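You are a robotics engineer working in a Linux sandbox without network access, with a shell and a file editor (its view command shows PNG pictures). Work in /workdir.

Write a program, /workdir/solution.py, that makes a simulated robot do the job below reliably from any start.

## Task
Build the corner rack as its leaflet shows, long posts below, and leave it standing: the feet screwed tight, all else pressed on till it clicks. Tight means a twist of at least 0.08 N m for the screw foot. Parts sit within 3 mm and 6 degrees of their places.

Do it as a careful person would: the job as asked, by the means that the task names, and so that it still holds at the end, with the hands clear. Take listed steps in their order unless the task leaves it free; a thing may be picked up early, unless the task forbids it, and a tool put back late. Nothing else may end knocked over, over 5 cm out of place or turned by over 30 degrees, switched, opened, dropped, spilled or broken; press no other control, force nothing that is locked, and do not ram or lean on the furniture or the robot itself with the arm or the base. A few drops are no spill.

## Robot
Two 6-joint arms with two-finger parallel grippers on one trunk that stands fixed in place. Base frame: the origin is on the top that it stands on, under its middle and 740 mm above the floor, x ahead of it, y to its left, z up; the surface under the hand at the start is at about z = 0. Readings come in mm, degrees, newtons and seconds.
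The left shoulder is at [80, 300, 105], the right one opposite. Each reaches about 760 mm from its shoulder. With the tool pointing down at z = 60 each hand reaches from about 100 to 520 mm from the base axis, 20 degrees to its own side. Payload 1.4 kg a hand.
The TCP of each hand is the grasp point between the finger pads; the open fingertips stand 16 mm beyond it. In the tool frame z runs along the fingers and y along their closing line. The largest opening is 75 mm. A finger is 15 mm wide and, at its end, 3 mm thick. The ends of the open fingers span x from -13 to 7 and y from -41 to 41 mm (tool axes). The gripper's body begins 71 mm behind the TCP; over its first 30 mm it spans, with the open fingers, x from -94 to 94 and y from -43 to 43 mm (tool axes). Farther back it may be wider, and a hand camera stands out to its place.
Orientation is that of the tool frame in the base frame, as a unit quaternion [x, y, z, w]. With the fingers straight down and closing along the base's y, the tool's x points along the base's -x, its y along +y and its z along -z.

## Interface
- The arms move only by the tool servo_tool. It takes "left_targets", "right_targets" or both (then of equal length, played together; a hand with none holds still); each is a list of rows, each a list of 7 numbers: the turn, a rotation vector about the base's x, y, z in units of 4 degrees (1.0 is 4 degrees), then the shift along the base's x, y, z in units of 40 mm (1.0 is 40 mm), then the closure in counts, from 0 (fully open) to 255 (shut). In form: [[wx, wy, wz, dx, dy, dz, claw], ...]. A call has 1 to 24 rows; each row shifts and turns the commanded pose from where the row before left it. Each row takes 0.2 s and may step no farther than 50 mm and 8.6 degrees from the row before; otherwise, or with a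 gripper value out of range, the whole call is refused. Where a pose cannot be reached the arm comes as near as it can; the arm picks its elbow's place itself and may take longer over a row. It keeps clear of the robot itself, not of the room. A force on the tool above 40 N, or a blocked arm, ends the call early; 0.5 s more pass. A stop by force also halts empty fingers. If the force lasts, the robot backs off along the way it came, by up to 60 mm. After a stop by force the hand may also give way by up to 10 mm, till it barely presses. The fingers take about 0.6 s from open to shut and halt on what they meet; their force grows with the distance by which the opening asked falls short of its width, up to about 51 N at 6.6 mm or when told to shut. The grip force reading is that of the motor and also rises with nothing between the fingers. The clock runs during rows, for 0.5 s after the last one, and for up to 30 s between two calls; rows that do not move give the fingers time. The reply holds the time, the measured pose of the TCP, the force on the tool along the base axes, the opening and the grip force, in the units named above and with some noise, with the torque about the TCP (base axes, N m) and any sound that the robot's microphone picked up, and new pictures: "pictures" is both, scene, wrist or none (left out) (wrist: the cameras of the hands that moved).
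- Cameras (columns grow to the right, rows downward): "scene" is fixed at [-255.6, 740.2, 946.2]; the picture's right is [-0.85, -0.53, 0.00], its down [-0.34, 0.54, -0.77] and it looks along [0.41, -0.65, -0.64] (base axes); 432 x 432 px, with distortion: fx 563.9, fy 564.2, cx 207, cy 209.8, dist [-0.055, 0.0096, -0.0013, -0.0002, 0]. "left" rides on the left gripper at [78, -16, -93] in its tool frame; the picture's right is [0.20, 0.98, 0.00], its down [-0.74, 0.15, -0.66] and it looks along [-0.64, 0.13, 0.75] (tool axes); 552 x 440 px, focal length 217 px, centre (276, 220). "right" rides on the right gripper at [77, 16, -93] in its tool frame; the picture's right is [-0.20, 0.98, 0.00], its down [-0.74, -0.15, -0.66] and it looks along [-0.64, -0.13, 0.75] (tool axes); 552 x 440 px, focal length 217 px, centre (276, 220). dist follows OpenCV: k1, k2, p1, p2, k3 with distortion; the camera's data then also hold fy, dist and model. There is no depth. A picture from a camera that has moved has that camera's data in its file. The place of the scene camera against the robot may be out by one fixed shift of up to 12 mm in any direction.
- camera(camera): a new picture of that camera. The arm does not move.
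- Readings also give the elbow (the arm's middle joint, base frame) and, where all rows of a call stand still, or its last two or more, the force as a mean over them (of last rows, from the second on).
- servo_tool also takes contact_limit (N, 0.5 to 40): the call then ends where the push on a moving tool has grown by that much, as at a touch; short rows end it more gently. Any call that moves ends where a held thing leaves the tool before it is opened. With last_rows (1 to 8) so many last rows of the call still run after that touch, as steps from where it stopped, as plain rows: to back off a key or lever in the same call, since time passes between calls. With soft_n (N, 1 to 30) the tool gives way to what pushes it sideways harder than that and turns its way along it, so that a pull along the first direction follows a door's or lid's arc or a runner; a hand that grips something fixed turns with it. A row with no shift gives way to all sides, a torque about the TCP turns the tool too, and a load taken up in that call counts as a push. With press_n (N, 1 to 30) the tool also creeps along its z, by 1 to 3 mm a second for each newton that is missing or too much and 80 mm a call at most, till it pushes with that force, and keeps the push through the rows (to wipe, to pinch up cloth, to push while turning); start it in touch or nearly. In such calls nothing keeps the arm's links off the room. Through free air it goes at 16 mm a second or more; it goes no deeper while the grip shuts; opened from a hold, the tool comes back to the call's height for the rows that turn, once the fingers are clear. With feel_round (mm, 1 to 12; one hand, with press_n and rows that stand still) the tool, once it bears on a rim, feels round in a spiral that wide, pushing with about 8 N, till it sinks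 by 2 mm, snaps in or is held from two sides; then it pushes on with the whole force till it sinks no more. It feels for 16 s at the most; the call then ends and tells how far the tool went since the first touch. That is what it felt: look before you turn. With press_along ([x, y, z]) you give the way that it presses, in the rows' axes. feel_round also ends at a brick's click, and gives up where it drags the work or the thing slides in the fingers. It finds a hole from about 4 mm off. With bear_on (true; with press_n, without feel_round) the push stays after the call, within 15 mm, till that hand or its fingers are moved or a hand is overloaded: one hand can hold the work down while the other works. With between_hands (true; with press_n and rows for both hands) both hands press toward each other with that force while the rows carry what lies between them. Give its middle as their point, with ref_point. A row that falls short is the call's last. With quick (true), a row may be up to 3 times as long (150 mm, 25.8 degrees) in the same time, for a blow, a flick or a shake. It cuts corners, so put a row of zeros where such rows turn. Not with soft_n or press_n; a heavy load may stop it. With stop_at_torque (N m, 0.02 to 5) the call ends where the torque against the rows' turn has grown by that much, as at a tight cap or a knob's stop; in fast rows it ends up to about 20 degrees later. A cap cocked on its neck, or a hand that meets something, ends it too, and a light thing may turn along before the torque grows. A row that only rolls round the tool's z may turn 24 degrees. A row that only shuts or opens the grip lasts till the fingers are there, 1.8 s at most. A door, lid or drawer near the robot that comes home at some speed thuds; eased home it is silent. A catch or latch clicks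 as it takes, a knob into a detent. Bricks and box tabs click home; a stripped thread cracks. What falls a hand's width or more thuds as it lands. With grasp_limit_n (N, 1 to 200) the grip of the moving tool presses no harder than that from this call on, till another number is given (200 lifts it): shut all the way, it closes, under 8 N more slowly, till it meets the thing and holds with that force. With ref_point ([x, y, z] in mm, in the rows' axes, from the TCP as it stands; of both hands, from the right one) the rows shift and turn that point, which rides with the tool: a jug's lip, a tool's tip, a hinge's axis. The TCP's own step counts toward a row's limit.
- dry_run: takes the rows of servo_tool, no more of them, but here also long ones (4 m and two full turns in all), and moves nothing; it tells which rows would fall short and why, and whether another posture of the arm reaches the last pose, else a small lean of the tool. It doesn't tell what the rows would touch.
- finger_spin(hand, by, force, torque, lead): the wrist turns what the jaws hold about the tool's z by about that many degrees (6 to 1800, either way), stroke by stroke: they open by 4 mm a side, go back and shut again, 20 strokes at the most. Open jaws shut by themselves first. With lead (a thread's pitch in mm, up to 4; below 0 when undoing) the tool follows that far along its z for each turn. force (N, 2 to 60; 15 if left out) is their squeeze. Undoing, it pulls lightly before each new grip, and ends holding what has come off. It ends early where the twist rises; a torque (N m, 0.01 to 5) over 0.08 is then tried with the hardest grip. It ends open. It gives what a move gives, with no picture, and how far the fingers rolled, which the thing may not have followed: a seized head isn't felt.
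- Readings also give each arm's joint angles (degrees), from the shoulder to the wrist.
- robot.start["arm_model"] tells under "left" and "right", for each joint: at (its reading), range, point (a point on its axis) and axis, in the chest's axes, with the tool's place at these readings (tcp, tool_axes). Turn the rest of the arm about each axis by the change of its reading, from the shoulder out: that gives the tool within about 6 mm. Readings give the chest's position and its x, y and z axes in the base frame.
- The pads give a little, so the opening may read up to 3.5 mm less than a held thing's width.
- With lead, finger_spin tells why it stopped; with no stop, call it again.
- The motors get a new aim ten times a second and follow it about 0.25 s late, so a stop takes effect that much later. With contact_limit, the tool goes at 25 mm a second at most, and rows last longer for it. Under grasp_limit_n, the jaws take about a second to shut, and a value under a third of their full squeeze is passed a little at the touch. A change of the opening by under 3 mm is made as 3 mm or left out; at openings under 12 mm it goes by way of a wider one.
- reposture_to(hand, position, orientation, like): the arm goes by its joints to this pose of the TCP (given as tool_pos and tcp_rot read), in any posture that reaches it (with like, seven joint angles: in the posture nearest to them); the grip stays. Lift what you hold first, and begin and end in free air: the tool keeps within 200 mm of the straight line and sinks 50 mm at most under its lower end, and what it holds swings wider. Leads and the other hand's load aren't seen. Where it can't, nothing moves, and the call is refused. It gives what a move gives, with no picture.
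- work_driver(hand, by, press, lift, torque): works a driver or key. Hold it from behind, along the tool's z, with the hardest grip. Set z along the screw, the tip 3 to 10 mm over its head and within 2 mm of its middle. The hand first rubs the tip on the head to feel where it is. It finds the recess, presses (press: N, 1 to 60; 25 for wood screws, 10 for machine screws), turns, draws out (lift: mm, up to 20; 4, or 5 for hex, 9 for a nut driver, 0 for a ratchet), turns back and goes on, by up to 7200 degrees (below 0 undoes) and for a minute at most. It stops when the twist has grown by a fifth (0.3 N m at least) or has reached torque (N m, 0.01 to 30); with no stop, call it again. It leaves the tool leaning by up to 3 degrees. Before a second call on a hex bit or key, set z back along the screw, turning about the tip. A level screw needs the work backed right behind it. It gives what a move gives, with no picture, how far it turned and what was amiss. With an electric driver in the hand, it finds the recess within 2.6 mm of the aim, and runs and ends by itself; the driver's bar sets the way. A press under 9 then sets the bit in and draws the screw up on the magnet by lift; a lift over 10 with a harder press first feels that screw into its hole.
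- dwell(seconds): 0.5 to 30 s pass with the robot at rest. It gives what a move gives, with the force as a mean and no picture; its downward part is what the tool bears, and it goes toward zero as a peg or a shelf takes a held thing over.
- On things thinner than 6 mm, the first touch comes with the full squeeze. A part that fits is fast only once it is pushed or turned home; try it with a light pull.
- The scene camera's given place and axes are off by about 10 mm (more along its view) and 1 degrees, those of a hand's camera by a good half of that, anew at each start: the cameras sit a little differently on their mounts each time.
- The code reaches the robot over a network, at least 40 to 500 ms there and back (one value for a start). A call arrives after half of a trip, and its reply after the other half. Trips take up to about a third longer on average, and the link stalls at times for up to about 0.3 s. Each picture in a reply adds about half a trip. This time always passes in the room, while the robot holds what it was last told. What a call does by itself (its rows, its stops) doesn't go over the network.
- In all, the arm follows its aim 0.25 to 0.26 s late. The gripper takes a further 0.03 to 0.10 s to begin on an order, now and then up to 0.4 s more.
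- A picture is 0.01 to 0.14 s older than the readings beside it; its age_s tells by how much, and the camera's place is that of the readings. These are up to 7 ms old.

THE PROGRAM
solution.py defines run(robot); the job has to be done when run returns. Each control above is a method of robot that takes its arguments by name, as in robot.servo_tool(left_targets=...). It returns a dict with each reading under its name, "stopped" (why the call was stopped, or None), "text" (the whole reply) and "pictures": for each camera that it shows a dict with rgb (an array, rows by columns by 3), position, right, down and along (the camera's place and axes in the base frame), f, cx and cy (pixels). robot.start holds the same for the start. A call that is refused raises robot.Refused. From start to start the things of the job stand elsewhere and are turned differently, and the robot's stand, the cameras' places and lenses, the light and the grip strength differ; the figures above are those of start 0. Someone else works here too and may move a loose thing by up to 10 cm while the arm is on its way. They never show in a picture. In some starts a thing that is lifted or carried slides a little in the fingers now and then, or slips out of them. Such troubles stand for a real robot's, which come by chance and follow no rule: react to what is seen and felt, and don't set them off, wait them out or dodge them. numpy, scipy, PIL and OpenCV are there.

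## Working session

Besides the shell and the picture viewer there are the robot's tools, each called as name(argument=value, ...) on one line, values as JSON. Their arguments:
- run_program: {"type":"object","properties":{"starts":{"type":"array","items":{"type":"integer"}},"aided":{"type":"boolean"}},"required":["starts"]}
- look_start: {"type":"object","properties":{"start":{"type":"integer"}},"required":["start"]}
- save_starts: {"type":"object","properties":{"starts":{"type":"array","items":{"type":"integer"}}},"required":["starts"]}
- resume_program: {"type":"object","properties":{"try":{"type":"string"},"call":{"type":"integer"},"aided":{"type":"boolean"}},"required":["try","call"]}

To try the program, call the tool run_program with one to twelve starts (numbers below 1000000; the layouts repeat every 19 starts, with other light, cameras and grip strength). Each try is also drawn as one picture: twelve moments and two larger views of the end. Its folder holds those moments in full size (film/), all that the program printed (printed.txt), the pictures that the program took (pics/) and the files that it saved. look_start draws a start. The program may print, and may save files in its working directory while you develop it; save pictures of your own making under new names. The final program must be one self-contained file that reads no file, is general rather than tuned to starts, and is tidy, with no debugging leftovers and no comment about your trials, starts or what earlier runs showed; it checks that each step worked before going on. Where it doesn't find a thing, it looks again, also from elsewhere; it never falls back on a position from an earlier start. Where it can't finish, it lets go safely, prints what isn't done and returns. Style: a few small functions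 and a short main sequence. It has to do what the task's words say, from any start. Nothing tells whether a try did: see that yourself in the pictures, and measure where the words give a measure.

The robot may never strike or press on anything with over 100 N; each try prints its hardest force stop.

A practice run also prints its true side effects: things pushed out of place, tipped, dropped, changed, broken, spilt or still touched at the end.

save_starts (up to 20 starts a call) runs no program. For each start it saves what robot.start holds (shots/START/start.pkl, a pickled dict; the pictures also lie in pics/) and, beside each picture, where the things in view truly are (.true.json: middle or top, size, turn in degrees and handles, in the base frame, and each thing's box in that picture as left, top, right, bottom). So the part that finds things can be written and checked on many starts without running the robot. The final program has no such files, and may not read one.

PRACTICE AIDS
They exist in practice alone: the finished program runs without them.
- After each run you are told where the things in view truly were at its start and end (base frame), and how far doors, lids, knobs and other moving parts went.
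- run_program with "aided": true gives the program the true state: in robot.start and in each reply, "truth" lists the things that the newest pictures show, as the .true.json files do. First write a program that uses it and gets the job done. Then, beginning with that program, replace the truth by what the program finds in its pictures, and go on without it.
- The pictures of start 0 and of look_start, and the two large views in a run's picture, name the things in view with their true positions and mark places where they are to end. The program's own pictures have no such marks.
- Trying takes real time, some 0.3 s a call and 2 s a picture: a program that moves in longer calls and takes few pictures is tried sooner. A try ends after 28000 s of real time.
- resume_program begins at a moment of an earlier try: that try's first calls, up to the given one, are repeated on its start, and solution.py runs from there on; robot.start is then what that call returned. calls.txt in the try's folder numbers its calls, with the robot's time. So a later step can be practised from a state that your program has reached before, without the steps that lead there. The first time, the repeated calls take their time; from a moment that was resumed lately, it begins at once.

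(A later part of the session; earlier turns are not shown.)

run_program(starts=[109,110,101,76,77,88,80,81], aided=true)

```text
start 109: the program ran to its end; ended at 3340 s after 1316 calls; force stops 0; side effects: none; picture: runs/050_start109/film.png
truly, at the start (base frame, mm): grey corner tray middle [339.0, -160.0, 15.0], turned 88.0 degrees; screw foot middle [186.0, -360.0, 23.0], turned -91.0 degrees; screw foot middle [185.0, -416.0, 23.0], turned -91.0 degrees; screw foot middle [184.0, -472.0, 23.0], turned -91.0 degrees; long post middle [354.0, -363.0, 59.0], turned -91.0 degrees; long post middle [353.0, -419.0, 59.0], turned -91.0 degrees; long post middle [352.0, -475.0, 59.0], turned -91.0 degrees; pink corner tray middle [170.0, 66.0, 15.0], turned 175.0 degrees; short post middle [298.0, -362.0, 43.0], turned -91.0 degrees; short post middle [297.0, -418.0, 43.0], turned -91.0 degrees; short post middle [296.0, -474.0, 43.0], turned -91.0 degrees; white corner tray middle [437.0, 81.0, 15.0], turned -89.0 degrees; post finial middle [385.0, -302.0, 11.0], turned 103.0 degrees; post finial middle [285.0, -539.0, 11.0], turned 172.0 degrees; post finial middle [469.0, -184.0, 11.0], turned 156.0 degrees; guard rail middle [404.0, -420.0, 30.0], turned -91.0 degrees
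truly, at the end (base frame, mm): grey corner tray middle [422.0, -134.0, 31.0], turned -89.0 degrees; screw foot middle [394.0, -44.0, 14.0], turned 33.0 degrees; screw foot middle [396.0, -225.0, 14.0], turned 127.0 degrees; long post middle [396.0, -225.0, 86.0], turned -105.0 degrees; long post middle [394.0, -44.0, 86.0], turned -15.0 degrees; pink corner tray middle [422.0, -134.0, 141.0], turned -89.0 degrees; short post middle [485.0, -134.0, 181.0], turned -30.0 degrees; short post middle [396.0, -225.0, 180.0], turned -45.0 degrees; short post middle [394.0, -44.0, 180.0], turned 0.0 degrees; white corner tray middle [422.0, -134.0, 220.0], turned -89.0 degrees; post finial middle [485.0, -134.0, 239.0], turned 111.0 degrees; post finial middle [394.0, -44.0, 239.0], turned 36.0 degrees; post finial middle [396.0, -225.0, 239.0], turned -149.0 degrees; guard rail middle [366.0, -135.0, 246.0], turned -89.0 degrees; drawer knob middle [380.0, 270.0, 20.0], turned -90.0 degrees; little drawer middle [270.0, 264.0, 19.0], turned -180.0 degrees
stock 62; 0 146; 1 235; 2 345; 3 442; 4 474; 5 504; 6 533; 7 581; 8 610; 9 640; 10 672; 11 747; 12 785; 13 818; 14 1287; 15 1316; DONE
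calls 1317 real 2692 MB 419

start 110: the program ran to its end; ended at 2527 s after 1066 calls; force stops 0; side effects: none; picture: runs/050_start110/film.png
truly, at the start (base frame, mm): grey corner tray middle [333.0, -187.0, 15.0], turned 119.0 degrees; screw foot middle [237.0, -381.0, 23.0], turned -86.0 degrees; screw foot middle [241.0, -437.0, 23.0], turned -86.0 degrees; screw foot middle [246.0, -493.0, 23.0], turned -86.0 degrees; long post middle [404.0, -368.0, 59.0], turned -86.0 degrees; long post middle [409.0, -424.0, 59.0], turned -86.0 degrees; long post middle [413.0, -480.0, 59.0], turned -86.0 degrees; pink corner tray middle [207.0, 65.0, 15.0], turned -177.0 degrees; short post middle [349.0, -373.0, 43.0], turned -86.0 degrees; short post middle [353.0, -428.0, 43.0], turned -86.0 degrees; short post middle [357.0, -484.0, 43.0], turned -86.0 degrees; white corner tray middle [469.0, 60.0, 15.0], turned -90.0 degrees; post finial middle [175.0, -112.0, 11.0], turned 76.0 degrees; post finial middle [171.0, -356.0, 11.0], turned 89.0 degrees; post finial middle [191.0, -536.0, 11.0], turned -130.0 degrees; guard rail middle [460.0, -420.0, 30.0], turned -86.0 degrees
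truly, at the end (base frame, mm): grey corner tray middle [380.0, -138.0, 31.0], turned -91.0 degrees; screw foot middle [354.0, -47.0, 14.0], turned 55.0 degrees; screw foot middle [351.0, -228.0, 14.0], turned -157.0 degrees; long post middle [443.0, -139.0, 86.0], turned -76.0 degrees; long post middle [350.0, -228.0, 86.0], turned -62.0 degrees; long post middle [354.0, -47.0, 86.0], turned 89.0 degrees; pink corner tray middle [380.0, -138.0, 141.0], turned -91.0 degrees; short post middle [443.0, -139.0, 181.0], turned -32.0 degrees; short post middle [351.0, -228.0, 180.0], turned -76.0 degrees; short post middle [354.0, -47.0, 180.0], turned 89.0 degrees; white corner tray middle [380.0, -138.0, 220.0], turned -91.0 degrees; post finial middle [351.0, -228.0, 239.0], turned -95.0 degrees; post finial middle [443.0, -139.0, 239.0], turned -93.0 degrees; post finial middle [354.0, -47.0, 239.0], turned -6.0 degrees; guard rail middle [324.0, -137.0, 246.0], turned -91.0 degrees; drawer knob middle [380.0, 270.0, 20.0], turned -90.0 degrees
stock 62; 0 152; 1 269; 2 395; 3 444; 4 476; 5 513; 6 544; 7 604; 8 635; 9 666; 10 694; 11 746; 12 812; 13 892; 14 1033; 15 1066; DONE
calls 1067 real 2294 MB 450

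start 101: the program ran to its end; ended at 2384 s after 1054 calls; force stops 0; side effects: none; picture: runs/050_start101/film.png
truly, at the start (base frame, mm): grey corner tray middle [326.0, -82.0, 15.0], turned 94.0 degrees; screw foot middle [270.0, -254.0, 23.0], turned -90.0 degrees; screw foot middle [270.0, -310.0, 23.0], turned -90.0 degrees; screw foot middle [270.0, -366.0, 23.0], turned -90.0 degrees; long post middle [438.0, -254.0, 59.0], turned -90.0 degrees; long post middle [438.0, -310.0, 59.0], turned -90.0 degrees; long post middle [438.0, -366.0, 59.0], turned -90.0 degrees; pink corner tray middle [240.0, 169.0, 15.0], turned 28.0 degrees; short post middle [382.0, -254.0, 43.0], turned -90.0 degrees; short post middle [382.0, -310.0, 43.0], turned -90.0 degrees; short post middle [382.0, -366.0, 43.0], turned -90.0 degrees; white corner tray middle [469.0, 160.0, 15.0], turned -90.0 degrees; post finial middle [512.0, -94.0, 11.0], turned -174.0 degrees; post finial middle [173.0, -232.0, 11.0], turned -23.0 degrees; post finial middle [387.0, -420.0, 11.0], turned 179.0 degrees; guard rail middle [511.0, -377.0, 4.0], turned 41.0 degrees
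truly, at the end (base frame, mm): grey corner tray middle [277.0, -63.0, 31.0], turned 164.0 degrees; screw foot middle [372.0, -63.0, 14.0], turned -55.0 degrees; screw foot middle [198.0, -12.0, 14.0], turned 0.0 degrees; long post middle [198.0, -12.0, 86.0], turned 14.0 degrees; long post middle [372.0, -63.0, 86.0], turned -61.0 degrees; pink corner tray middle [277.0, -63.0, 141.0], turned 164.0 degrees; short post middle [198.0, -12.0, 180.0], turned 14.0 degrees; short post middle [372.0, -62.0, 180.0], turned -17.0 degrees; white corner tray middle [277.0, -63.0, 220.0], turned 164.0 degrees; post finial middle [372.0, -62.0, 239.0], turned 88.0 degrees; post finial middle [259.0, -124.0, 239.0], turned -86.0 degrees; post finial middle [198.0, -12.0, 239.0], turned 154.0 degrees; guard rail middle [292.0, -9.0, 246.0], turned 164.0 degrees; post block middle [375.0, -310.0, 11.0], turned -90.0 degrees; little drawer middle [270.0, 364.0, 19.0], turned -180.0 degrees; little drawer middle [270.0, 486.0, 19.0], turned -180.0 degrees
stock 62; 0 147; 1 236; 2 352; 3 399; 4 430; 5 460; 6 491; 7 539; 8 569; 9 602; 10 630; 11 681; 12 738; 13 923; 14 982; 15 1054; DONE
calls 1055 real 2233 MB 455

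start 76: the program ran to its end; ended at 2753 s after 1207 calls; force stops 0; side effects: none; picture: runs/050_start76/film.png
truly, at the start (base frame, mm): grey corner tray middle [407.0, -135.0, 15.0], turned 70.0 degrees; screw foot middle [270.0, -304.0, 23.0], turned -90.0 degrees; screw foot middle [270.0, -360.0, 23.0], turned -90.0 degrees; screw foot middle [270.0, -416.0, 23.0], turned -90.0 degrees; long post middle [438.0, -304.0, 59.0], turned -90.0 degrees; long post middle [438.0, -360.0, 59.0], turned -90.0 degrees; long post middle [438.0, -416.0, 59.0], turned -90.0 degrees; pink corner tray middle [267.0, 128.0, 15.0], turned -95.0 degrees; short post middle [382.0, -304.0, 43.0], turned -90.0 degrees; short post middle [382.0, -360.0, 43.0], turned -90.0 degrees; short post middle [382.0, -416.0, 43.0], turned -90.0 degrees; white corner tray middle [461.0, 124.0, 15.0], turned -92.0 degrees; post finial middle [545.0, -390.0, 11.0], turned 137.0 degrees; post finial middle [199.0, -200.0, 11.0], turned -10.0 degrees; post finial middle [218.0, -394.0, 11.0], turned -96.0 degrees; guard rail middle [451.0, -480.0, 4.0], turned 177.0 degrees
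truly, at the end (base frame, mm): grey corner tray middle [278.0, -98.0, 31.0], turned 162.0 degrees; screw foot middle [373.0, -100.0, 14.0], turned -74.0 degrees; long post middle [373.0, -100.0, 86.0], turned -67.0 degrees; pink corner tray middle [278.0, -98.0, 141.0], turned 162.0 degrees; short post middle [200.0, -45.0, 180.0], turned -32.0 degrees; short post middle [373.0, -100.0, 181.0], turned -17.0 degrees; white corner tray middle [278.0, -98.0, 220.0], turned 162.0 degrees; post finial middle [373.0, -99.0, 239.0], turned 110.0 degrees; post finial middle [259.0, -158.0, 239.0], turned 164.0 degrees; post finial middle [200.0, -45.0, 239.0], turned 174.0 degrees; guard rail middle [295.0, -45.0, 246.0], turned 162.0 degrees; drawer knob middle [380.0, 320.0, 20.0], turned -90.0 degrees; little drawer middle [270.0, 314.0, 19.0], turned -180.0 degrees; post block middle [375.0, -360.0, 11.0], turned -90.0 degrees; drawer knob middle [430.0, 320.0, 20.0], turned -90.0 degrees; knob block middle [430.0, 320.0, 9.0], turned -90.0 degrees
stock 62; 0 143; 1 273; 2 358; 3 434; 4 464; 5 497; 6 531; 7 579; 8 608; 9 636; 10 664; 11 714; 12 745; 13 830; 14 898; 15 1207; DONE
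calls 1208 real 2315 MB 424

start 77: the program ran to its end; ended at 2489 s after 971 calls; force stops 0; side effects: none; picture: runs/050_start77/film.png
truly, at the start (base frame, mm): grey corner tray middle [314.0, -177.0, 15.0], turned 96.0 degrees; screw foot middle [209.0, -363.0, 23.0], turned -97.0 degrees; screw foot middle [202.0, -419.0, 23.0], turned -97.0 degrees; screw foot middle [195.0, -474.0, 23.0], turned -97.0 degrees; long post middle [376.0, -383.0, 59.0], turned -97.0 degrees; long post middle [369.0, -439.0, 59.0], turned -97.0 degrees; long post middle [362.0, -495.0, 59.0], turned -97.0 degrees; pink corner tray middle [175.0, 57.0, 15.0], turned -92.0 degrees; short post middle [320.0, -377.0, 43.0], turned -97.0 degrees; short post middle [313.0, -432.0, 43.0], turned -97.0 degrees; short post middle [307.0, -488.0, 43.0], turned -97.0 degrees; white corner tray middle [404.0, 62.0, 15.0], turned 96.0 degrees; post finial middle [451.0, -352.0, 11.0], turned 156.0 degrees; post finial middle [148.0, -428.0, 11.0], turned 129.0 degrees; post finial middle [544.0, -459.0, 11.0], turned -67.0 degrees; guard rail middle [451.0, -183.0, 4.0], turned 65.0 degrees
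truly, at the end (base frame, mm): grey corner tray middle [304.0, -118.0, 31.0], turned 134.0 degrees; screw foot middle [387.0, -163.0, 14.0], turned -89.0 degrees; screw foot middle [259.0, -162.0, 14.0], turned -60.0 degrees; screw foot middle [260.0, -34.0, 14.0], turned 94.0 degrees; long post middle [259.0, -162.0, 86.0], turned -46.0 degrees; long post middle [260.0, -34.0, 86.0], turned 0.0 degrees; long post middle [387.0, -163.0, 86.0], turned 59.0 degrees; pink corner tray middle [304.0, -118.0, 141.0], turned 134.0 degrees; short post middle [259.0, -162.0, 181.0], turned -61.0 degrees; short post middle [260.0, -34.0, 180.0], turned -31.0 degrees; short post middle [387.0, -163.0, 180.0], turned 60.0 degrees; white corner tray middle [304.0, -118.0, 220.0], turned 134.0 degrees; post finial middle [260.0, -34.0, 239.0], turned 52.0 degrees; post finial middle [259.0, -162.0, 239.0], turned 110.0 degrees; post finial middle [387.0, -163.0, 239.0], turned -102.0 degrees; guard rail middle [344.0, -78.0, 246.0], turned 134.0 degrees
stock 62; 0 145; 1 238; 2 388; 3 439; 4 472; 5 505; 6 543; 7 615; 8 649; 9 680; 10 709; 11 765; 12 820; 13 879; 14 938; 15 971; DONE
calls 972 real 2091 MB 455

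start 88: the program ran to its end; ended at 2086 s after 937 calls; force stops 0; side effects: none; picture: runs/050_start88/film.png
truly, at the start (base frame, mm): grey corner tray middle [373.0, -61.0, 15.0], turned 90.0 degrees; screw foot middle [268.0, -243.0, 23.0], turned -85.0 degrees; screw foot middle [272.0, -299.0, 23.0], turned -85.0 degrees; screw foot middle [277.0, -354.0, 23.0], turned -85.0 degrees; long post middle [435.0, -229.0, 59.0], turned -85.0 degrees; long post middle [440.0, -284.0, 59.0], turned -85.0 degrees; long post middle [445.0, -340.0, 59.0], turned -85.0 degrees; pink corner tray middle [177.0, 118.0, 15.0], turned -72.0 degrees; short post middle [379.0, -233.0, 43.0], turned -85.0 degrees; short post middle [384.0, -289.0, 43.0], turned -85.0 degrees; short post middle [389.0, -345.0, 43.0], turned -85.0 degrees; white corner tray middle [469.0, 160.0, 15.0], turned -90.0 degrees; post finial middle [192.0, -171.0, 11.0], turned -29.0 degrees; post finial middle [380.0, -418.0, 11.0], turned -139.0 degrees; post finial middle [186.0, -73.0, 11.0], turned -64.0 degrees; guard rail middle [274.0, -110.0, 4.0], turned -90.0 degrees
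truly, at the end (base frame, mm): grey corner tray middle [383.0, -101.0, 31.0], turned 135.0 degrees; screw foot middle [467.0, -145.0, 14.0], turned -86.0 degrees; screw foot middle [339.0, -146.0, 14.0], turned -121.0 degrees; screw foot middle [338.0, -18.0, 14.0], turned 126.0 degrees; long post middle [339.0, -146.0, 86.0], turned -14.0 degrees; long post middle [338.0, -18.0, 86.0], turned -44.0 degrees; long post middle [467.0, -145.0, 86.0], turned -105.0 degrees; pink corner tray middle [383.0, -101.0, 141.0], turned 135.0 degrees; short post middle [467.0, -145.0, 180.0], turned -75.0 degrees; short post middle [338.0, -18.0, 180.0], turned -90.0 degrees; short post middle [339.0, -146.0, 181.0], turned -59.0 degrees; white corner tray middle [383.0, -101.0, 220.0], turned 135.0 degrees; post finial middle [338.0, -18.0, 239.0], turned 168.0 degrees; post finial middle [467.0, -145.0, 239.0], turned -98.0 degrees; post finial middle [339.0, -146.0, 239.0], turned -114.0 degrees; guard rail middle [422.0, -60.0, 246.0], turned 135.0 degrees
stock 62; 0 167; 1 307; 2 431; 3 477; 4 511; 5 542; 6 573; 7 627; 8 657; 9 688; 10 719; 11 779; 12 810; 13 844; 14 902; 15 937; DONE
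calls 938 real 1995 MB 422

start 80: the program ran to its end; ended at 2375 s after 1063 calls; force stops 0; side effects: none; picture: runs/050_start80/film.png
truly, at the start (base frame, mm): grey corner tray middle [351.0, -95.0, 15.0], turned 91.0 degrees; screw foot middle [270.0, -254.0, 23.0], turned -90.0 degrees; screw foot middle [270.0, -310.0, 23.0], turned -90.0 degrees; screw foot middle [270.0, -366.0, 23.0], turned -90.0 degrees; long post middle [438.0, -254.0, 59.0], turned -90.0 degrees; long post middle [438.0, -310.0, 59.0], turned -90.0 degrees; long post middle [438.0, -366.0, 59.0], turned -90.0 degrees; pink corner tray middle [208.0, 146.0, 15.0], turned 88.0 degrees; short post middle [382.0, -254.0, 43.0], turned -90.0 degrees; short post middle [382.0, -310.0, 43.0], turned -90.0 degrees; short post middle [382.0, -366.0, 43.0], turned -90.0 degrees; white corner tray middle [448.0, 135.0, 15.0], turned -89.0 degrees; post finial middle [326.0, -366.0, 25.0], turned -50.0 degrees; post finial middle [209.0, -212.0, 11.0], turned 162.0 degrees; post finial middle [277.0, -422.0, 11.0], turned 161.0 degrees; guard rail middle [493.0, -101.0, 4.0], turned -105.0 degrees
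truly, at the end (base frame, mm): grey corner tray middle [271.0, -87.0, 31.0], turned 174.0 degrees; screw foot middle [364.0, -68.0, 14.0], turned 115.0 degrees; screw foot middle [184.0, -50.0, 14.0], turned 22.0 degrees; long post middle [184.0, -50.0, 86.0], turned 24.0 degrees; long post middle [364.0, -68.0, 86.0], turned -35.0 degrees; pink corner tray middle [271.0, -87.0, 141.0], turned 174.0 degrees; short post middle [184.0, -50.0, 180.0], turned -20.0 degrees; short post middle [364.0, -68.0, 180.0], turned -66.0 degrees; white corner tray middle [271.0, -87.0, 220.0], turned 174.0 degrees; post finial middle [265.0, -149.0, 239.0], turned 61.0 degrees; post finial middle [184.0, -51.0, 239.0], turned 90.0 degrees; post finial middle [364.0, -68.0, 239.0], turned -35.0 degrees; guard rail middle [132.0, -68.0, 4.0], turned -35.0 degrees; post block middle [375.0, -310.0, 11.0], turned -90.0 degrees; drawer knob middle [380.0, 370.0, 20.0], turned -90.0 degrees; little drawer middle [270.0, 364.0, 19.0], turned -180.0 degrees
stock 62; 0 155; 1 244; 2 354; 3 457; 4 487; 5 561; 6 591; 7 641; 8 670; 9 698; 10 727; 11 779; 12 810; 13 850; 14 969; EXC Trouble('the right arm finds no free way') ['persist', 'persist', 'press_on', 'put_in', 'take_for', 'fetch', 'grasp', 'travel', 'route']
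calls 1064 real 2539 MB 423

start 81: the program ran to its end; ended at 1991 s after 989 calls; force stops 1, the hardest at 40 N; side effects: none; picture: runs/050_start81/film.png
truly, at the start (base frame, mm): grey corner tray middle [389.0, -182.0, 15.0], turned 107.0 degrees; screw foot middle [270.0, -354.0, 23.0], turned -90.0 degrees; screw foot middle [270.0, -410.0, 23.0], turned -90.0 degrees; screw foot middle [270.0, -466.0, 23.0], turned -90.0 degrees; long post middle [438.0, -354.0, 59.0], turned -90.0 degrees; long post middle [438.0, -410.0, 59.0], turned -90.0 degrees; long post middle [438.0, -466.0, 59.0], turned -90.0 degrees; pink corner tray middle [220.0, 80.0, 15.0], turned -117.0 degrees; short post middle [382.0, -354.0, 43.0], turned -90.0 degrees; short post middle [382.0, -410.0, 43.0], turned -90.0 degrees; short post middle [382.0, -466.0, 43.0], turned -90.0 degrees; white corner tray middle [462.0, 100.0, 15.0], turned -87.0 degrees; post finial middle [245.0, -151.0, 11.0], turned 58.0 degrees; post finial middle [209.0, -403.0, 11.0], turned -89.0 degrees; post finial middle [241.0, -509.0, 11.0], turned -5.0 degrees; guard rail middle [489.0, -410.0, 30.0], turned -90.0 degrees
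truly, at the end (base frame, mm): grey corner tray middle [418.0, -135.0, 31.0], turned -106.0 degrees; screw foot middle [417.0, -40.0, 14.0], turned 162.0 degrees; screw foot middle [366.0, -214.0, 14.0], turned 108.0 degrees; long post middle [366.0, -214.0, 86.0], turned -30.0 degrees; long post middle [417.0, -40.0, 86.0], turned -46.0 degrees; pink corner tray middle [418.0, -135.0, 141.0], turned -106.0 degrees; short post middle [478.0, -152.0, 181.0], turned -63.0 degrees; short post middle [366.0, -214.0, 180.0], turned -62.0 degrees; short post middle [417.0, -40.0, 180.0], turned -46.0 degrees; white corner tray middle [418.0, -135.0, 220.0], turned -106.0 degrees; post finial middle [478.0, -152.0, 239.0], turned 111.0 degrees; post finial middle [366.0, -214.0, 239.0], turned -140.0 degrees; post finial middle [417.0, -40.0, 239.0], turned 65.0 degrees; guard rail middle [364.0, -119.0, 246.0], turned -107.0 degrees; drawer knob middle [380.0, 270.0, 20.0], turned -90.0 degrees; little drawer middle [270.0, 264.0, 19.0], turned -180.0 degrees
stock 62; 0 147; 1 304; 2 417; 3 489; 4 521; 5 552; 6 581; 7 640; 8 673; 9 706; 10 738; 11 790; 12 827; 13 895; 14 956; 15 989; DONE
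calls 990 real 2024 MB 460
```

```bash
cd /workdir; grep "trying again\|leant" runs/050_*/log.txt | cut -c10-200; grep -n "site\|relocate guard" runs/050_start80/log.txt | cut -c1-200; sed -n '/STEP 15/,$p' runs/050_start80/log.txt | cut -c1-200 | head -40; echo; sed -n '/STEP 15/,$p' runs/050_start76/log.txt | grep -v "pushed\|measure"| cut -c1-200 | head -40
```

```text
start76/log.txt:the finial is not where it was; trying again
start77/log.txt:stopped in row 5 (right hand): the held thing left the tool; the commanded pose is now the measured one; trying again
start80/log.txt:the right arm finds no free way; trying again
start80/log.txt:the right arm finds no free way; trying again
start80/log.txt:the right arm finds no free way; trying again
start80/log.txt:the right arm finds no free way; trying again
start80/log.txt:the right arm finds no free way; trying again
start80/log.txt:the right arm finds no free way; trying again
start80/log.txt:the right arm finds no free way; trying again
start81/log.txt:stopped in row 9 (left hand): the force on the tool passed its limit at 40 N (the readings are from after the stop); the commanded pose is now the measured one; trying again
51:   site 280 -80 75 31.4 [7.1 2.7 2.7 2.8 2.8 2.2 2.9 0.8 6.3 1.1]
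52:   relocate guard rail right [487.1 -99.4   3.6] [131.5 -67.6   3.8] [12.7 12.3 14.3 10.1 11.7]
STEP 15 guard rail call 969 t 2040.8
== guard rail right [132.6 -65.2   3.6] 6.1 tilt 61
the right arm finds no free way; trying again
   seek: lost [] 6
== guard rail right [132.6 -65.2   3.6] 6.1 tilt 61
the right arm finds no free way; trying again
   seek: lost [] 6
== guard rail right [132.6 -65.2   3.6] 9.3 tilt 61
the right arm finds no free way; trying again
   seek: lost [] 9
== guard rail right [132.6 -65.2   3.6] 6.7 tilt 61
the right arm finds no free way; trying again
   seek: lost [] 6
== guard rail right [132.6 -65.2   3.6] 10.2 tilt 61
the right arm finds no free way; trying again
   seek: lost [] 6
== guard rail right [132.6 -65.2   3.6] 6.2 tilt 61
the right arm finds no free way; trying again
   seek: lost [] 6
== guard rail right [132.6 -65.2   3.6] 15.7 tilt 61
the right arm finds no free way; trying again
Traceback (most recent call last):
  File "solution.py", line 2296, in run
    try: experiment(robot)
         ~~~~~~~~~~^^^^^^^
  File "solution.py", line 2342, in experiment
    print('STEP',k,step[0],'call',len(robot.log)-1,'t',x.link.state['time']); persist(sc,*step[1:]); x.mark(k)
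                                                                              ~~~~~~~^^^^^^^^^^^^^^
  File "solution.py", line 2247, in persist
    raise trouble
  File "solution.py", line 2241, in persist
    step(scene, *arguments)
    ~~~~^^^^^^^^^^^^^^^^^^^
  File "solution.py", line 2185, in press_on
    part = scene.seated(tray, seat) or put_in(scene, name, tray, seat)
                                       ~~~~~~^^^^^^^^^^^^^^^^^^^^^^^^^
  File "solution.py", line 2133, in put_in
    arm, part = take_for(scene, name, tray.pose @ seat)
                ~~~~~~~~^^^^^^^^^^^^^^^^^^^^^^^^^^^^^^^
  File "solution.py", line 2101, in take_for

STEP 15 guard rail call 898 t 2082.3
   push out guard rail [ 448.6 -481.7    3.6] 86 False [32.  14.2  0. ] [-73.4 -13.3   4.9] [ 0.3 -0.6 -0.8] 11
   seek: lost [] 9
   push out guard rail [ 456.8 -480.6    3.6] 86 False [32.  14.2  0. ] [-73.6 -15.5   4.6] [ 0.2 -0.6 -0.8] 11
   seek: lost [] 9
   push out guard rail [ 461.7 -479.9    3.6] 85 False [32.  14.2  0. ] [-72.  -16.    5.6] [ 0.1 -0.6 -0.8] 11
   seek: lost [] 9
   push out guard rail [ 465.3 -479.5    3.6] 84 False [33.6  9.6  0. ] [-75.2 -16.3   3.8] [ 0.1 -0.5 -0.9] 11
   seek: lost [] 9
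   push out guard rail [ 471.9 -478.3    3.6] 83 False [32.  14.2  0. ] [-72.5 -17.6   5.4] [ 0.2 -0.6 -0.8] 11
   seek: lost [] 9
   push out guard rail [ 471.8 -479.2    3.6] 83 False [32.  14.2  0. ] [-73.1 -17.7   3.3] [ 0.1 -0.6 -0.8] 11
   seek: lost [] 9
   relocate guard rail right [ 501.  -479.7    3.6] [ 463.2 -213.9    3.8] [19.1 18.  17.  17.1 17.9]
   gripped guard rail at 5.5 of 6.4 [-0.3 -0.2 -0.1  0.7 -0.3  1. ]
      down -1.0 [ 0.3 -0.7  0.2  2.   0.   5. ] [-0.4, 0.1, 0.1]
== guard rail right [ 468.6 -217.8    3.6] 6.0 tilt 61
   gripped guard rail at 6.0 of 6.4 [ 0.2 -0.2 -0.3  0.3  1.2  0.6]
   together guard rail [(0, 'r', 0.86, 97, '-1,-1,2'), (0, 'l', 0.87, 191, '0,-3,-0'), (1, 'r', 0.8, 443, '-1,1,-0'), (1, 'l', 0.78, 542, '-0,-2,-1')]
       [ 2.   2.4  0.2  0.3  0.5  2.2 -0.1  0.1 -1.9 -0.3 -0.1  0.8  0.2  0.2  0.1  1.3 -2.5  0. ] 7.1
      down -7.0 [ 0.9 -0.7 -0.1  1.1  2.  -1.1] [1.6, 0.3, 2.2]
   # 1203 {'heard': 'snap'}
      push 18 True [-0.   0.4 -0.3  0.1  0.4 -1.2] [-0.3, 0.0, -1.0] 17.0
MARK 15 call 1207
```

```bash
cd /workdir; wc -l src/*.py; cat build.sh; cat src/k_rack.py
```

```text
   140 src/a_geo.py
   214 src/b_shapes.py
   214 src/c_vision.py
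   172 src/d_find.py
   116 src/e_calib.py
   169 src/f_arm.py
   300 src/g_plan.py
   310 src/h_skills.py
   108 src/h_stock.py
   165 src/i_feet.py
    43 src/j_flip.py
   240 src/k_rack.py
    76 src/l_main.py
  2267 total
#!/bin/sh
# usage: build.sh [extra dev files...]  -> solution.py ; always also writes lib.py (for offline tests)
cd /workdir && (cat src/*.py; echo "truth_err=call_number=dump=lambda *a,**k:None") > lib.py && cat src/*.py "$@" > solution.py


# ---------------------------------------------------------------- building upward

def in_sockets(name, tray, depth=SOCKET):
    return [(name, tray, shift(*socket, TRAY_HEIGHT - depth)) for socket in SOCKETS]


def on_posts(name, tray, post):
    return [(name, tray, shift(z=TRAY_HEIGHT + 2 * post.half[2] - 2 * SOCKET))]


# The leaflet's steps after the feet: the part, the tray that it goes on and its seat there.
STEPS = [*in_sockets("long post", "grey tray"), *on_posts("pink tray", "grey tray", LONG_POST),
         *in_sockets("short post", "pink tray"), *on_posts("white tray", "pink tray", SHORT_POST),
         *in_sockets("finial", "white tray", PEG), ("guard rail", "white tray", shift(RAIL_SOCKETS[0, 0], 0, TRAY_HEIGHT - PEG))]


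def foresee(scene, site, step, part=None):
    """The errands for a step, were the rack built up to it at a site."""
    with scene.imagined():
        scene.the("grey tray").pose = site
        for name, tray, seat in STEPS[:step]:
            next(p for p in scene.loose(name) if p is not part).fit(scene.the(tray), seat)
        name, tray, seat = STEPS[step]
        return errands_for(scene, [part or scene.loose(name)[0]], scene.the(tray).pose @ seat)


def lying(part, share=1.0):
    """A part set on the table the nearest useful way, with its middle over the origin; or tipped only a share of that way."""
    poses = turn(1, {TRAY: 0, TOP_TRAY: 0, FOOT: 0, RAIL: 72}.get(part.shape, 90)) @ turn(2, np.arange(0, 360, 2) * (len(equals(part.shape)) > 1))
    T = poses[np.argmax(poses[:, 2, :3] @ part.pose[2, :3])]
    rest = Rotation.align_vectors([T[2, :3]], [part.pose[2, :3]])[0].as_rotvec() * (1 - share)
    T = T @ pose(Rotation.from_rotvec(rest).as_matrix(), (0, 0, 0)) @ shift(*-part.shape.middle)
    return shift(z=-place(T, np.vstack(part.shape.pieces))[:, 2].min()) @ T


def detour_cost(errand):
    """The cost of an errand if its part is first laid down somewhere handy."""
    tools = lying(errand.part) @ errand.ways[:, None] @ errand.grips.tool
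    from_above = (lean(tools) > 158) & (clearances(fingers_at(tools, errand.grips.opening), [TABLE])[0] > 0.6)
    return errand.grips.style[from_above.any(0)].min(initial=np.inf) + (30 if lean(errand.part.pose) < 30 else 8)


def hard_steps(scene, site):
    """What the hardest steps would cost at a site, one after another; the rail's with the rack some way off it."""
    for twist, x in itertools.product((1, -1), (1, -1)):
        errands = foresee(scene, nudge(site, [0, 0, 7 * twist, 8 * x, 8 * x * twist, 0], TRAY.middle), 11)
        detour = min(map(detour_cost, errands))
        yield min(errands[0].cost, detour, 90) / 4 + 2 * np.isinf(detour)
    for step in (7, 3):
        yield foresee(scene, site, step)[0].cost
    for step in (10, 9, 8):
        yield min(map(detour_cost, foresee(scene, site, step))) / 4 - 2


def choose_site(scene):
    """Where the rack is best built: clear of the other things, and so that the hands can bring all of them."""
    tray = scene.the("grey tray")
    x, y, yaw = grid(np.arange(260, 421, 20), np.arange(-140, 21, 20), np.arange(0, 360, 15))
    sites = shift(x, y, FOOT_HEIGHT) @ turn(2, yaw) @ shift(-SOCKETS[:, 0].mean())
    outlines, crowding = place(sites, TRAY.skin[::9])[..., :2], np.hypot(x - 330, y + 50) / 100
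    for part in scene.parts:
        if not part.rides_on(tray):
            apart = cKDTree(place(part.pose, part.shape.skin)[:, :2]).query(outlines)[0].min(1)
            crowding += np.where(apart < 22, 4 if part.shape in (FINIAL, RAIL) else np.inf, 0) + 60 / np.maximum(apart, 22)
    best, least = None, np.inf
    for _ in range(100):
        k = crowding.argmin()
        log = []  # DEV
        for cost in itertools.accumulate(hard_steps(scene, sites[k]), initial=crowding[k]):
            log.append(cost)  # DEV
            if cost >= least:
                break
        else:
            best, least = sites[k], cost
            chosen = x[k], y[k], yaw[k], round(cost, 1), np.diff(log, prepend=0)  # DEV
        crowding[np.hypot(x - x[k], y - y[k]) + 3 * np.abs(yaw - yaw[k]) < 45] = np.inf
    if best is None:
        raise Trouble("there is no room to build the rack")
    print("   site", *chosen)  # DEV
    return best


def free_up(scene, part):
    """Ways to lift a part; one that is hemmed in is first pushed out. After a setback the fingers want more room."""
    if "tray" in part.name or lean(part.pose @ equals(part.shape)).min() < 30:
        grips = grips_for(part.shape)
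        return Grips(np.vstack(equals(part.shape)[:, None] @ grips.tool), *np.tile(grips[1:], len(equals(part.shape))))
    for pushes in range(16):
        grips = rough_grips(part)
        cost = min(best_ways(arm, grips, part.pose, scene.obstacles(arm, part), 1).style.min(initial=np.inf) for arm in scene.arms)
        if cost < (6 if pushes < scene.setbacks % 2 else np.inf):
            return grips
        with contextlib.suppress(Unreachable):
            push_out(scene, part)
            park_both(scene)
            take_stock(scene, part.middle)
    raise Trouble(f"the fingers cannot get round the {part.name}")


def lay_ready(scene, errands, keep_free=()):
    """Lays a part down so that one of its errands becomes easy; where the hand cannot tip it all the way, it topples the rest."""
    part, spots = errands[0].part, table_spots(2500)

    def awkwardness(T):
        T = T @ inv(lying(part, share)) @ lying(part)
        in_the_way = keep_free and clearances([(part.shape, T[None])], keep_free).min() < 15
        return np.inf if in_the_way else min(*(errand.plan(T)[0] for errand in errands), stopover)

    grips = free_up(scene, part)
    reach = np.abs(norm(spots[:, :3, 3] - min(errands, key=detour_cost).arm.base) - 290)
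    spots = spots[np.argsort(reach + norm(spots[:, :3, 3] - part.middle) / 3)]
    for stopover, share in itertools.product((np.inf, 40), (1, 0.75, 0.55, 0.2)):  # at worst it is moved twice
        with contextlib.suppress(Unreachable):
            return relocate(scene, part, spots @ lying(part, share), awkwardness, grips)
    raise Trouble(f"there is no better place for the {part.name}")


def clear_site(scene, site):
    """Lays out the rail and the finials that are near the site, so that they can be fetched once the rack stands."""
    footprint = [(TRAY, shift(z=-FOOT_HEIGHT) @ site)]
    for step, part in zip((11, 8, 9, 10), scene.named("guard rail") + scene.named("finial")):
        apart = TRAY.distance(place(inv(footprint[0][1]) @ part.pose, part.shape.skin), 200).min()
        errands = foresee(scene, site, step, part) if apart < 110 else None
        if errands and (apart < 15 or errands[0].cost > 12):
            lay_ready(scene, errands, footprint)


def stand_up(scene):
    """Stands the grey tray on its feet where the rack is best built."""
    tray, site = scene.the("grey tray"), choose_site(scene)
    clear_site(scene, site)
    if lean(tray.pose) > 90:
        turn_over(scene, tray, site)
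    elif norm(gap(tray.pose, site, TRAY.middle)) > 20:
        relocate(scene, tray, site[None], lambda T: 0, grips_for(TRAY))
    if lean(tray.pose) > 6:
        raise Trouble("the grey tray does not stand on its feet")


def take_for(scene, name, goal):
    """Picks up a part in a way that suits its goal, laying it down differently first if need be."""
    for arm in filter(scene.held, scene.arms):
        return arm, scene.held(arm)
    for _ in range(3):
        errands = errands_for(scene, scene.loose(name), goal)
        if errands[0].cost < min(12 + min(map(detour_cost, errands)), 99):
            print("==", name, errands[0].arm.name, errands[0].part.middle, round(errands[0].cost, 1), "tilt", round(180 - lean(errands[0].grip.tool)))  # DEV
            fetch(scene, errands[0].arm, errands[0].part, errands[0].grip)
            return errands[0].arm, errands[0].part
        lay_ready(scene, [errand for errand in errands if errand.part is errands[0].part])
    raise Trouble(f"the {name} cannot be taken in a way that suits its place")


def line_up(scene, arm, part, tray, goal):
    """Measures a held part against the tray under it, with both hands' cameras."""
    arm.settle(shift(z=RISE) @ goal @ inv(part.offset), 3)
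    shots, under = [arm.look()], np.vstack([place(p.pose, p.shape.skin) for p in scene.parts if p.root is tray.root])
    under = under[np.argsort(part.shape.distance(place(inv(goal), under), 99))[:600]]
    points = np.vstack([RANDOM.choice(place(part.pose, part.shape.skin), 30), RANDOM.choice(under, 30)])
    for reading in choose_views(scene, arm.other, points, 3, [shots[0].camera[:3, 3]]):
        travel(scene, arm.other, reading)
        shots.append(arm.other.look())
        if min(refit(scene, thing, shots[-1:], ANY_WAY).quality for thing in (part, tray)) > 0.58:
            break
    measure_together(scene, arm, part, tray, shots)
    park(scene, arm.other)


def lower_in(arm, part, goal):
    """Lowers a held part into its sockets, with a nudge if it sticks. Returns whether it is in."""
    tool, point = goal @ inv(part.offset), spot(part.offset, push_point(part))
    if touch_down(arm, tool, point) > 6 and "tray" not in part.name:
        arm.follow([arm.leaning(arm.pose, -NUDGE * UP, point)], 3)
        print("      nudge", gap(arm.pose, tool, point), arm.read("ft_force"))  # DEV
    return gap(arm.pose, tool, point)[5] < 7.5


def put_in(scene, name, tray, seat):
    """Brings a part, sets it into its sockets and lets it go; any but a tray only when it has clicked."""
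    arm, part = take_for(scene, name, tray.pose @ seat)
    seat, is_in = inv(tray.pose) @ carry(scene, arm, part, tray.pose @ seat), False
    for scatter in (0, 0, 1, 1.5, 2, 2):
        line_up(scene, arm, part, tray, tray.pose @ seat)
        with contextlib.suppress(Stopped):
            is_in = lower_in(arm, part, shift(*RANDOM.normal(0, scatter, 2)) @ tray.pose @ seat) and ("tray" in name or push_till_click(arm))
        if is_in or scene.link.clicked:
            part.fit(tray, seat)
            release(arm, part.grip.opening)
            return part
    raise Trouble(f"the {name} does not go into its socket")


def push_point(part):
    """The point of a part that lies in the middle of its pegs or sockets."""
    lower_end = np.array([0, 0, 2 * part.shape.middle[2] * ("post" in part.name and lean(part.pose) > 90)])
    return np.r_[SOCKETS.mean(0), FLOOR_TOP] if "tray" in part.name else lower_end


def push_till_click(arm):
    """Pushes down from where the tool is and lets up again, ever harder, till a click is heard. Returns whether it was."""
    swell = np.interp(np.arange(19), [-1, 7, 10, 18], [0, 1, 1, 0])
    for force in PUSHES:
        if not arm.link.clicked:
            aims = arm.model.reading_for(arm.pose) + arm.strain(arm.pose, -force * UP, TIP) * swell[:, None]
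            tool = arm.pose  # DEV
            with contextlib.suppress(Stopped):
                arm.follow(aims)
            print("      push", force, arm.link.clicked, gap(arm.pose, tool, TIP), arm.read("ft_force"), np.abs(aims - arm.reading).max().round(1))  # DEV
    return arm.link.clicked


def press_tray(scene, tray):
    """Presses a tray onto its posts with the fingertips."""
    options = []
    for arm in scene.arms:
        tools = shift(z=2) @ touches(arm, place(tray.pose, [push_point(tray)]), np.arange(0, 57, 8))
        costs = station_costs(arm, tools, SHUT, scene.obstacles(arm))
        costs += 7 * push_costs(arm, tools, costs) + RANDOM.uniform(0, scene.setbacks, len(tools))
        options.append((costs.min(), arm, tools[costs.argmin()]))
    cost, arm, tool = min(options, key=lambda option: option[0])
    if not np.isfinite(cost):
        raise Trouble(f"no hand can press on the {tray.name}")
    print("   press", tray.name, arm.name, round(cost, 1), "tilt", round(180 - lean(tool)))  # DEV
    touch_down(arm, hover_over(scene, arm, tray, tool), TIP)
    push_till_click(arm)
    release(arm, SHUT)


def press_on(scene, name, tray_name, seat):
    """Does one step of the leaflet: sets a part in its place and pushes till it clicks."""
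    tray = scene.the(tray_name)
    part = scene.seated(tray, seat) or put_in(scene, name, tray, seat)
    if not scene.link.clicked:
        park_both(scene)
        press_tray(scene, part)
    if not scene.link.clicked:
        raise Missing(part, "did not click")
    part.fit(tray, part.seat, fast=True)
```

```bash
cd /workdir; cat src/l_main.py; cat xf.py; cat dev.py
```

```text
# ---------------------------------------------------------------- the job

def free_hand(scene, arm, for_good):
    """What a hand holds goes back to where it lay, but at first it keeps a part from the block; what it has dropped counts as lost."""
    part, touching = scene.held(arm), scene.free(arm, arm.reading[None])[0] < 5
    if part and arm.opening > 0.4 * part.grip.width:
        if touching:
            arm.glide(shift(z=RISE) @ arm.pose)
        if for_good or scene.setbacks > 2 or part.shape not in (FOOT, LONG_POST, SHORT_POST) or 30 < lean(part.origin) < 150:
            put_back(scene, arm, part)
    elif part:
        part.hand_to(None)
        part.pose, part.lost = shift(z=10 - part.middle[2]) @ part.pose, True
        arm.open_to(part.grip.opening)
    elif arm.claw == 255:
        release(arm, arm.opening + SPARE)
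    elif touching:
        with contextlib.suppress(Stopped):
            release(arm, arm.opening)


def free_hands(scene, for_good=False):
    """Frees both hands and takes them away."""
    for arm in sorted(scene.arms, key=lambda a: (scene.held(a) is not None, a is scene.arms[0])):
        free_hand(scene, arm, for_good)
    park_both(scene)


def level_rack(scene):
    """Takes out the lean and the height that measurements have given to the grey tray and all that is on it."""
    grey = scene.the("grey tray")
    top = max((p for p in scene.parts if "tray" in p.name and p.root is grey), key=lambda p: p.middle[2])
    if min(lean(grey.pose), 180 - lean(grey.pose)) < 5:
        rise = (inv(grey.pose) @ top.pose)[2, 3] + FOOT_HEIGHT * (lean(grey.pose) < 90)
        top.shift_to(shift(z=rise) @ laid_flat(top.pose, TRAY))


def persist(scene, step, *arguments):
    """Does a step; after any trouble it frees the hands, looks again and takes the step up anew."""
    trouble, scene.link.clicked = None, False
    for scene.setbacks in range(7):
        try:
            if trouble:
                free_hands(scene)
                suspects = [p for p in scene.parts if p.lost] + [getattr(trouble, "part", scene.the("grey tray"))]
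                take_stock(scene, suspects[0].middle)
            level_rack(scene)
            step(scene, *arguments)
            return free_hands(scene)
        except Trouble as caught:
            trouble = caught
            print(f"{trouble}; trying again")
            _tb.print_exc(file=_lf[0], limit=-4) if isinstance(trouble, Stopped) else 0  # DEV
    raise trouble


def leaflet():
    """The steps of the job in their order, each with its name."""
    return [("foot", screw_foot)] * 3 + [("turning the grey tray over", stand_up)] + [(step[0], press_on, *step) for step in STEPS]


def run(robot):
    scene, to_do = None, leaflet()
    try:
        scene = first_stock(Link(robot))
        while to_do:
            persist(scene, *to_do[0][1:])
            to_do.pop(0)
        print("The rack stands: the feet are tight and all else has clicked home.")
    except Trouble as trouble:
        print(f"Stopping, as {trouble}. Not done: {', '.join(step[0] for step in to_do)}.")
        if scene:
            with contextlib.suppress(Trouble):
                free_hands(scene, for_good=True)
def experiment(robot):
    x=X(robot); sc=x.scene; steps=leaflet(); n=sum(p.fast for p in sc.parts); n+=n>3 or lean(sc.the('grey tray').pose)<90
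    if 'STATES' not in globals(): x.mark('stock')
    for k,step in list(enumerate(steps))[n:globals().get('UPTO',99)]:
        print('STEP',k,step[0],'call',len(robot.log)-1,'t',x.link.state['time']); persist(sc,*step[1:]); x.mark(k)
    say('DONE')


# ======== DEV
import pickle as _pk, time as _t, traceback as _tb
np.set_printoptions(precision=1,suppress=True,linewidth=200)
say=print; _lf=[]
def print(*a,**k):
    if not _lf: _lf.append(open('log.txt','w'))
    say(*a,file=_lf[0],flush=True)
class Rec:
    def __init__(s,robot):
        s._r=robot; s.start=robot.start; s.Refused=robot.Refused; s.log=[dict(robot.start,call='start',kw={})]
    def __getattr__(s,n):
        def f(**kw):
            r=getattr(s._r,n)(**kw); s.log.append(dict(r,call=n,kw=kw,pictures={k:dict(p,rgb=None,png=cv2.imencode('.jpg',p['rgb'],[1,97])[1]) for k,p in (r.get('pictures') or {}).items()}))
            odd={k[:70]:str(v)[:70] for k,v in r.items() if not k.startswith(('left_','right_','chest','truth','pictures','text','right joints','left joints','time','stopped in','stops so','taken')) and v is not None}
            if odd: print('   #',len(s.log)-1,odd)
            return r
        return f
    def save(s): _pk.dump(s.log,open('log.pkl','wb'))
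_rb=[]
def truth_err(part,T):
    ts=[t for r in (_rb[0].log[-6:] if _rb else []) for t in r.get('truth') or [] if all(w in t['name'] for w in part.name.split())]
    if not ts: return None
    c=spot(T,(5.5,0,25) if part.shape is RAIL else part.shape.middle); t=min(ts,key=lambda t:norm(c-t['centre']))
    return ','.join('%.0f'%v for v in c-t['centre'])
def run(robot):
    robot=Rec(robot); _rb.append(robot); t0=_t.time()
    try: experiment(robot)
    except Exception as e: print(_tb.format_exc()); say('EXC',repr(e),[f.name for f in _tb.extract_tb(e.__traceback__)][2:])
    say('calls',len(robot.log),'real %.0f'%(_t.time()-t0),'MB',__import__('resource').getrusage(0).ru_maxrss//1024); robot.save()
_first_stock=first_stock
def first_stock(link):
    for st in globals().get('STOCKS',[]):
        if max(np.abs(a.reading-d['home']).max() for a,d in zip(link.arms,st['arms']))<0.08:
            sc=restore(link,st)
            for a in link.arms: a.aim=a.reading; a.follow([polar(a,*RAISED),polar(a,*PARKED)])
            return sc
    return _first_stock(link)
class X:
    def __init__(s,robot):
        s.robot=robot
        if 'STATES' in globals():
            st=dict(robot.start) if 'left_tool_pos' in robot.start else robot.dwell(seconds=0.5); p=dict(right=[1,0,0],down=[0,1,0],along=[0,0,1],position=[0,0,0]); robot.start=dict(st,pictures=dict(left=p,right=p))
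            s.link=Link(robot); s.L,s.R=s.link.arms; s.scene=restore(s.link,min(STATES,key=lambda d:abs(d['time']-st['time'])))
        else: s.link=Link(robot); s.L,s.R=s.link.arms; s.scene=first_stock(s.link)
    def now(s,*ns):
        r=s.robot.camera(camera='scene'); return [t for t in r.get('truth',[]) if any(n in t['name'] for n in ns)]
    def show(s,tag,a,*ns,zmin=-1):
        print(len(s.robot.log)-1,tag,a.pose[:3,3],'w',a.opening,'F',a.read('ft_force'),a.read('ft_torque'),' '.join('%d,%d,%d/%d/%d'%(*t['centre'],t['yaw'],t['tilt']) for t in s.now(*ns) if t['centre'][2]>zmin) if ns else '')
    def mark(s,tag):
        _pk.dump(state_of(s.scene),open(f'state_{tag}.pkl','wb')); print('MARK',tag,'call',len(s.robot.log)-1); say(tag,len(s.robot.log)-1,end='; ')
def call_number(): return len(_rb[0].log)-1 if _rb else 0
def dump(kind,scene,**kw):
    with open('dumps.pkl','ab') as f: _pk.dump(dict(kw,kind=kind,state=state_of(scene),k=call_number()),f)
def state_of(sc):
        idx=lambda c: None if c is None else c.name if isinstance(c,Arm) else sc.parts.index(c)
        names={id(v):k for k,v in globals().items() if isinstance(v,Shape)}
        st=dict(v=2,arms=[dict(home=a.model.home,mount=a.model.given_mount,errors=a.model.errors,aim=a.aim,claw=a.claw,tone=a.table_tone) for a in sc.arms],
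                parts=[(p.name,names[id(p.shape)],idx(p.carrier),p.offset,p.fitted,p.fast) for p in sc.parts],fixtures=[f[0].pieces[0] for f in sc.fixtures])
        return st
def restore(link,st):
    for a,d in zip(link.arms,st['arms']):
        a.model=Calibration(a.base,d['home'],d['mount'],d['errors']); a.aim,a.claw,a.table_tone=d['aim'],d['claw'],d['tone']
    sc=Scene(link.arms); sc.fixtures=[solid(c) for c in st['fixtures'] if c[:,2].min()>-50]
    sc.fixtures=sc.fixtures[:3]+[solid(barrel((55,0),(55,700))),*MOUNTS]
    sc.fixtures[0]=solid(st['fixtures'][0]+[0,{3:5,2:0,1:5,None:2}[st.get('v')],0])
    for n,sh,c,T,f,*g in st['parts']: sc.parts.append(Part(n,globals()[sh],T)); sc.parts[-1].seat=T if f else None; sc.parts[-1].fast=g[0] if g else f
    for p,(n,sh,c,T,f,*g) in zip(sc.parts,st['parts']): p.carrier=None if c is None else [a for a in link.arms if a.name==c][0] if isinstance(c,str) else sc.parts[c]
    return sc
```

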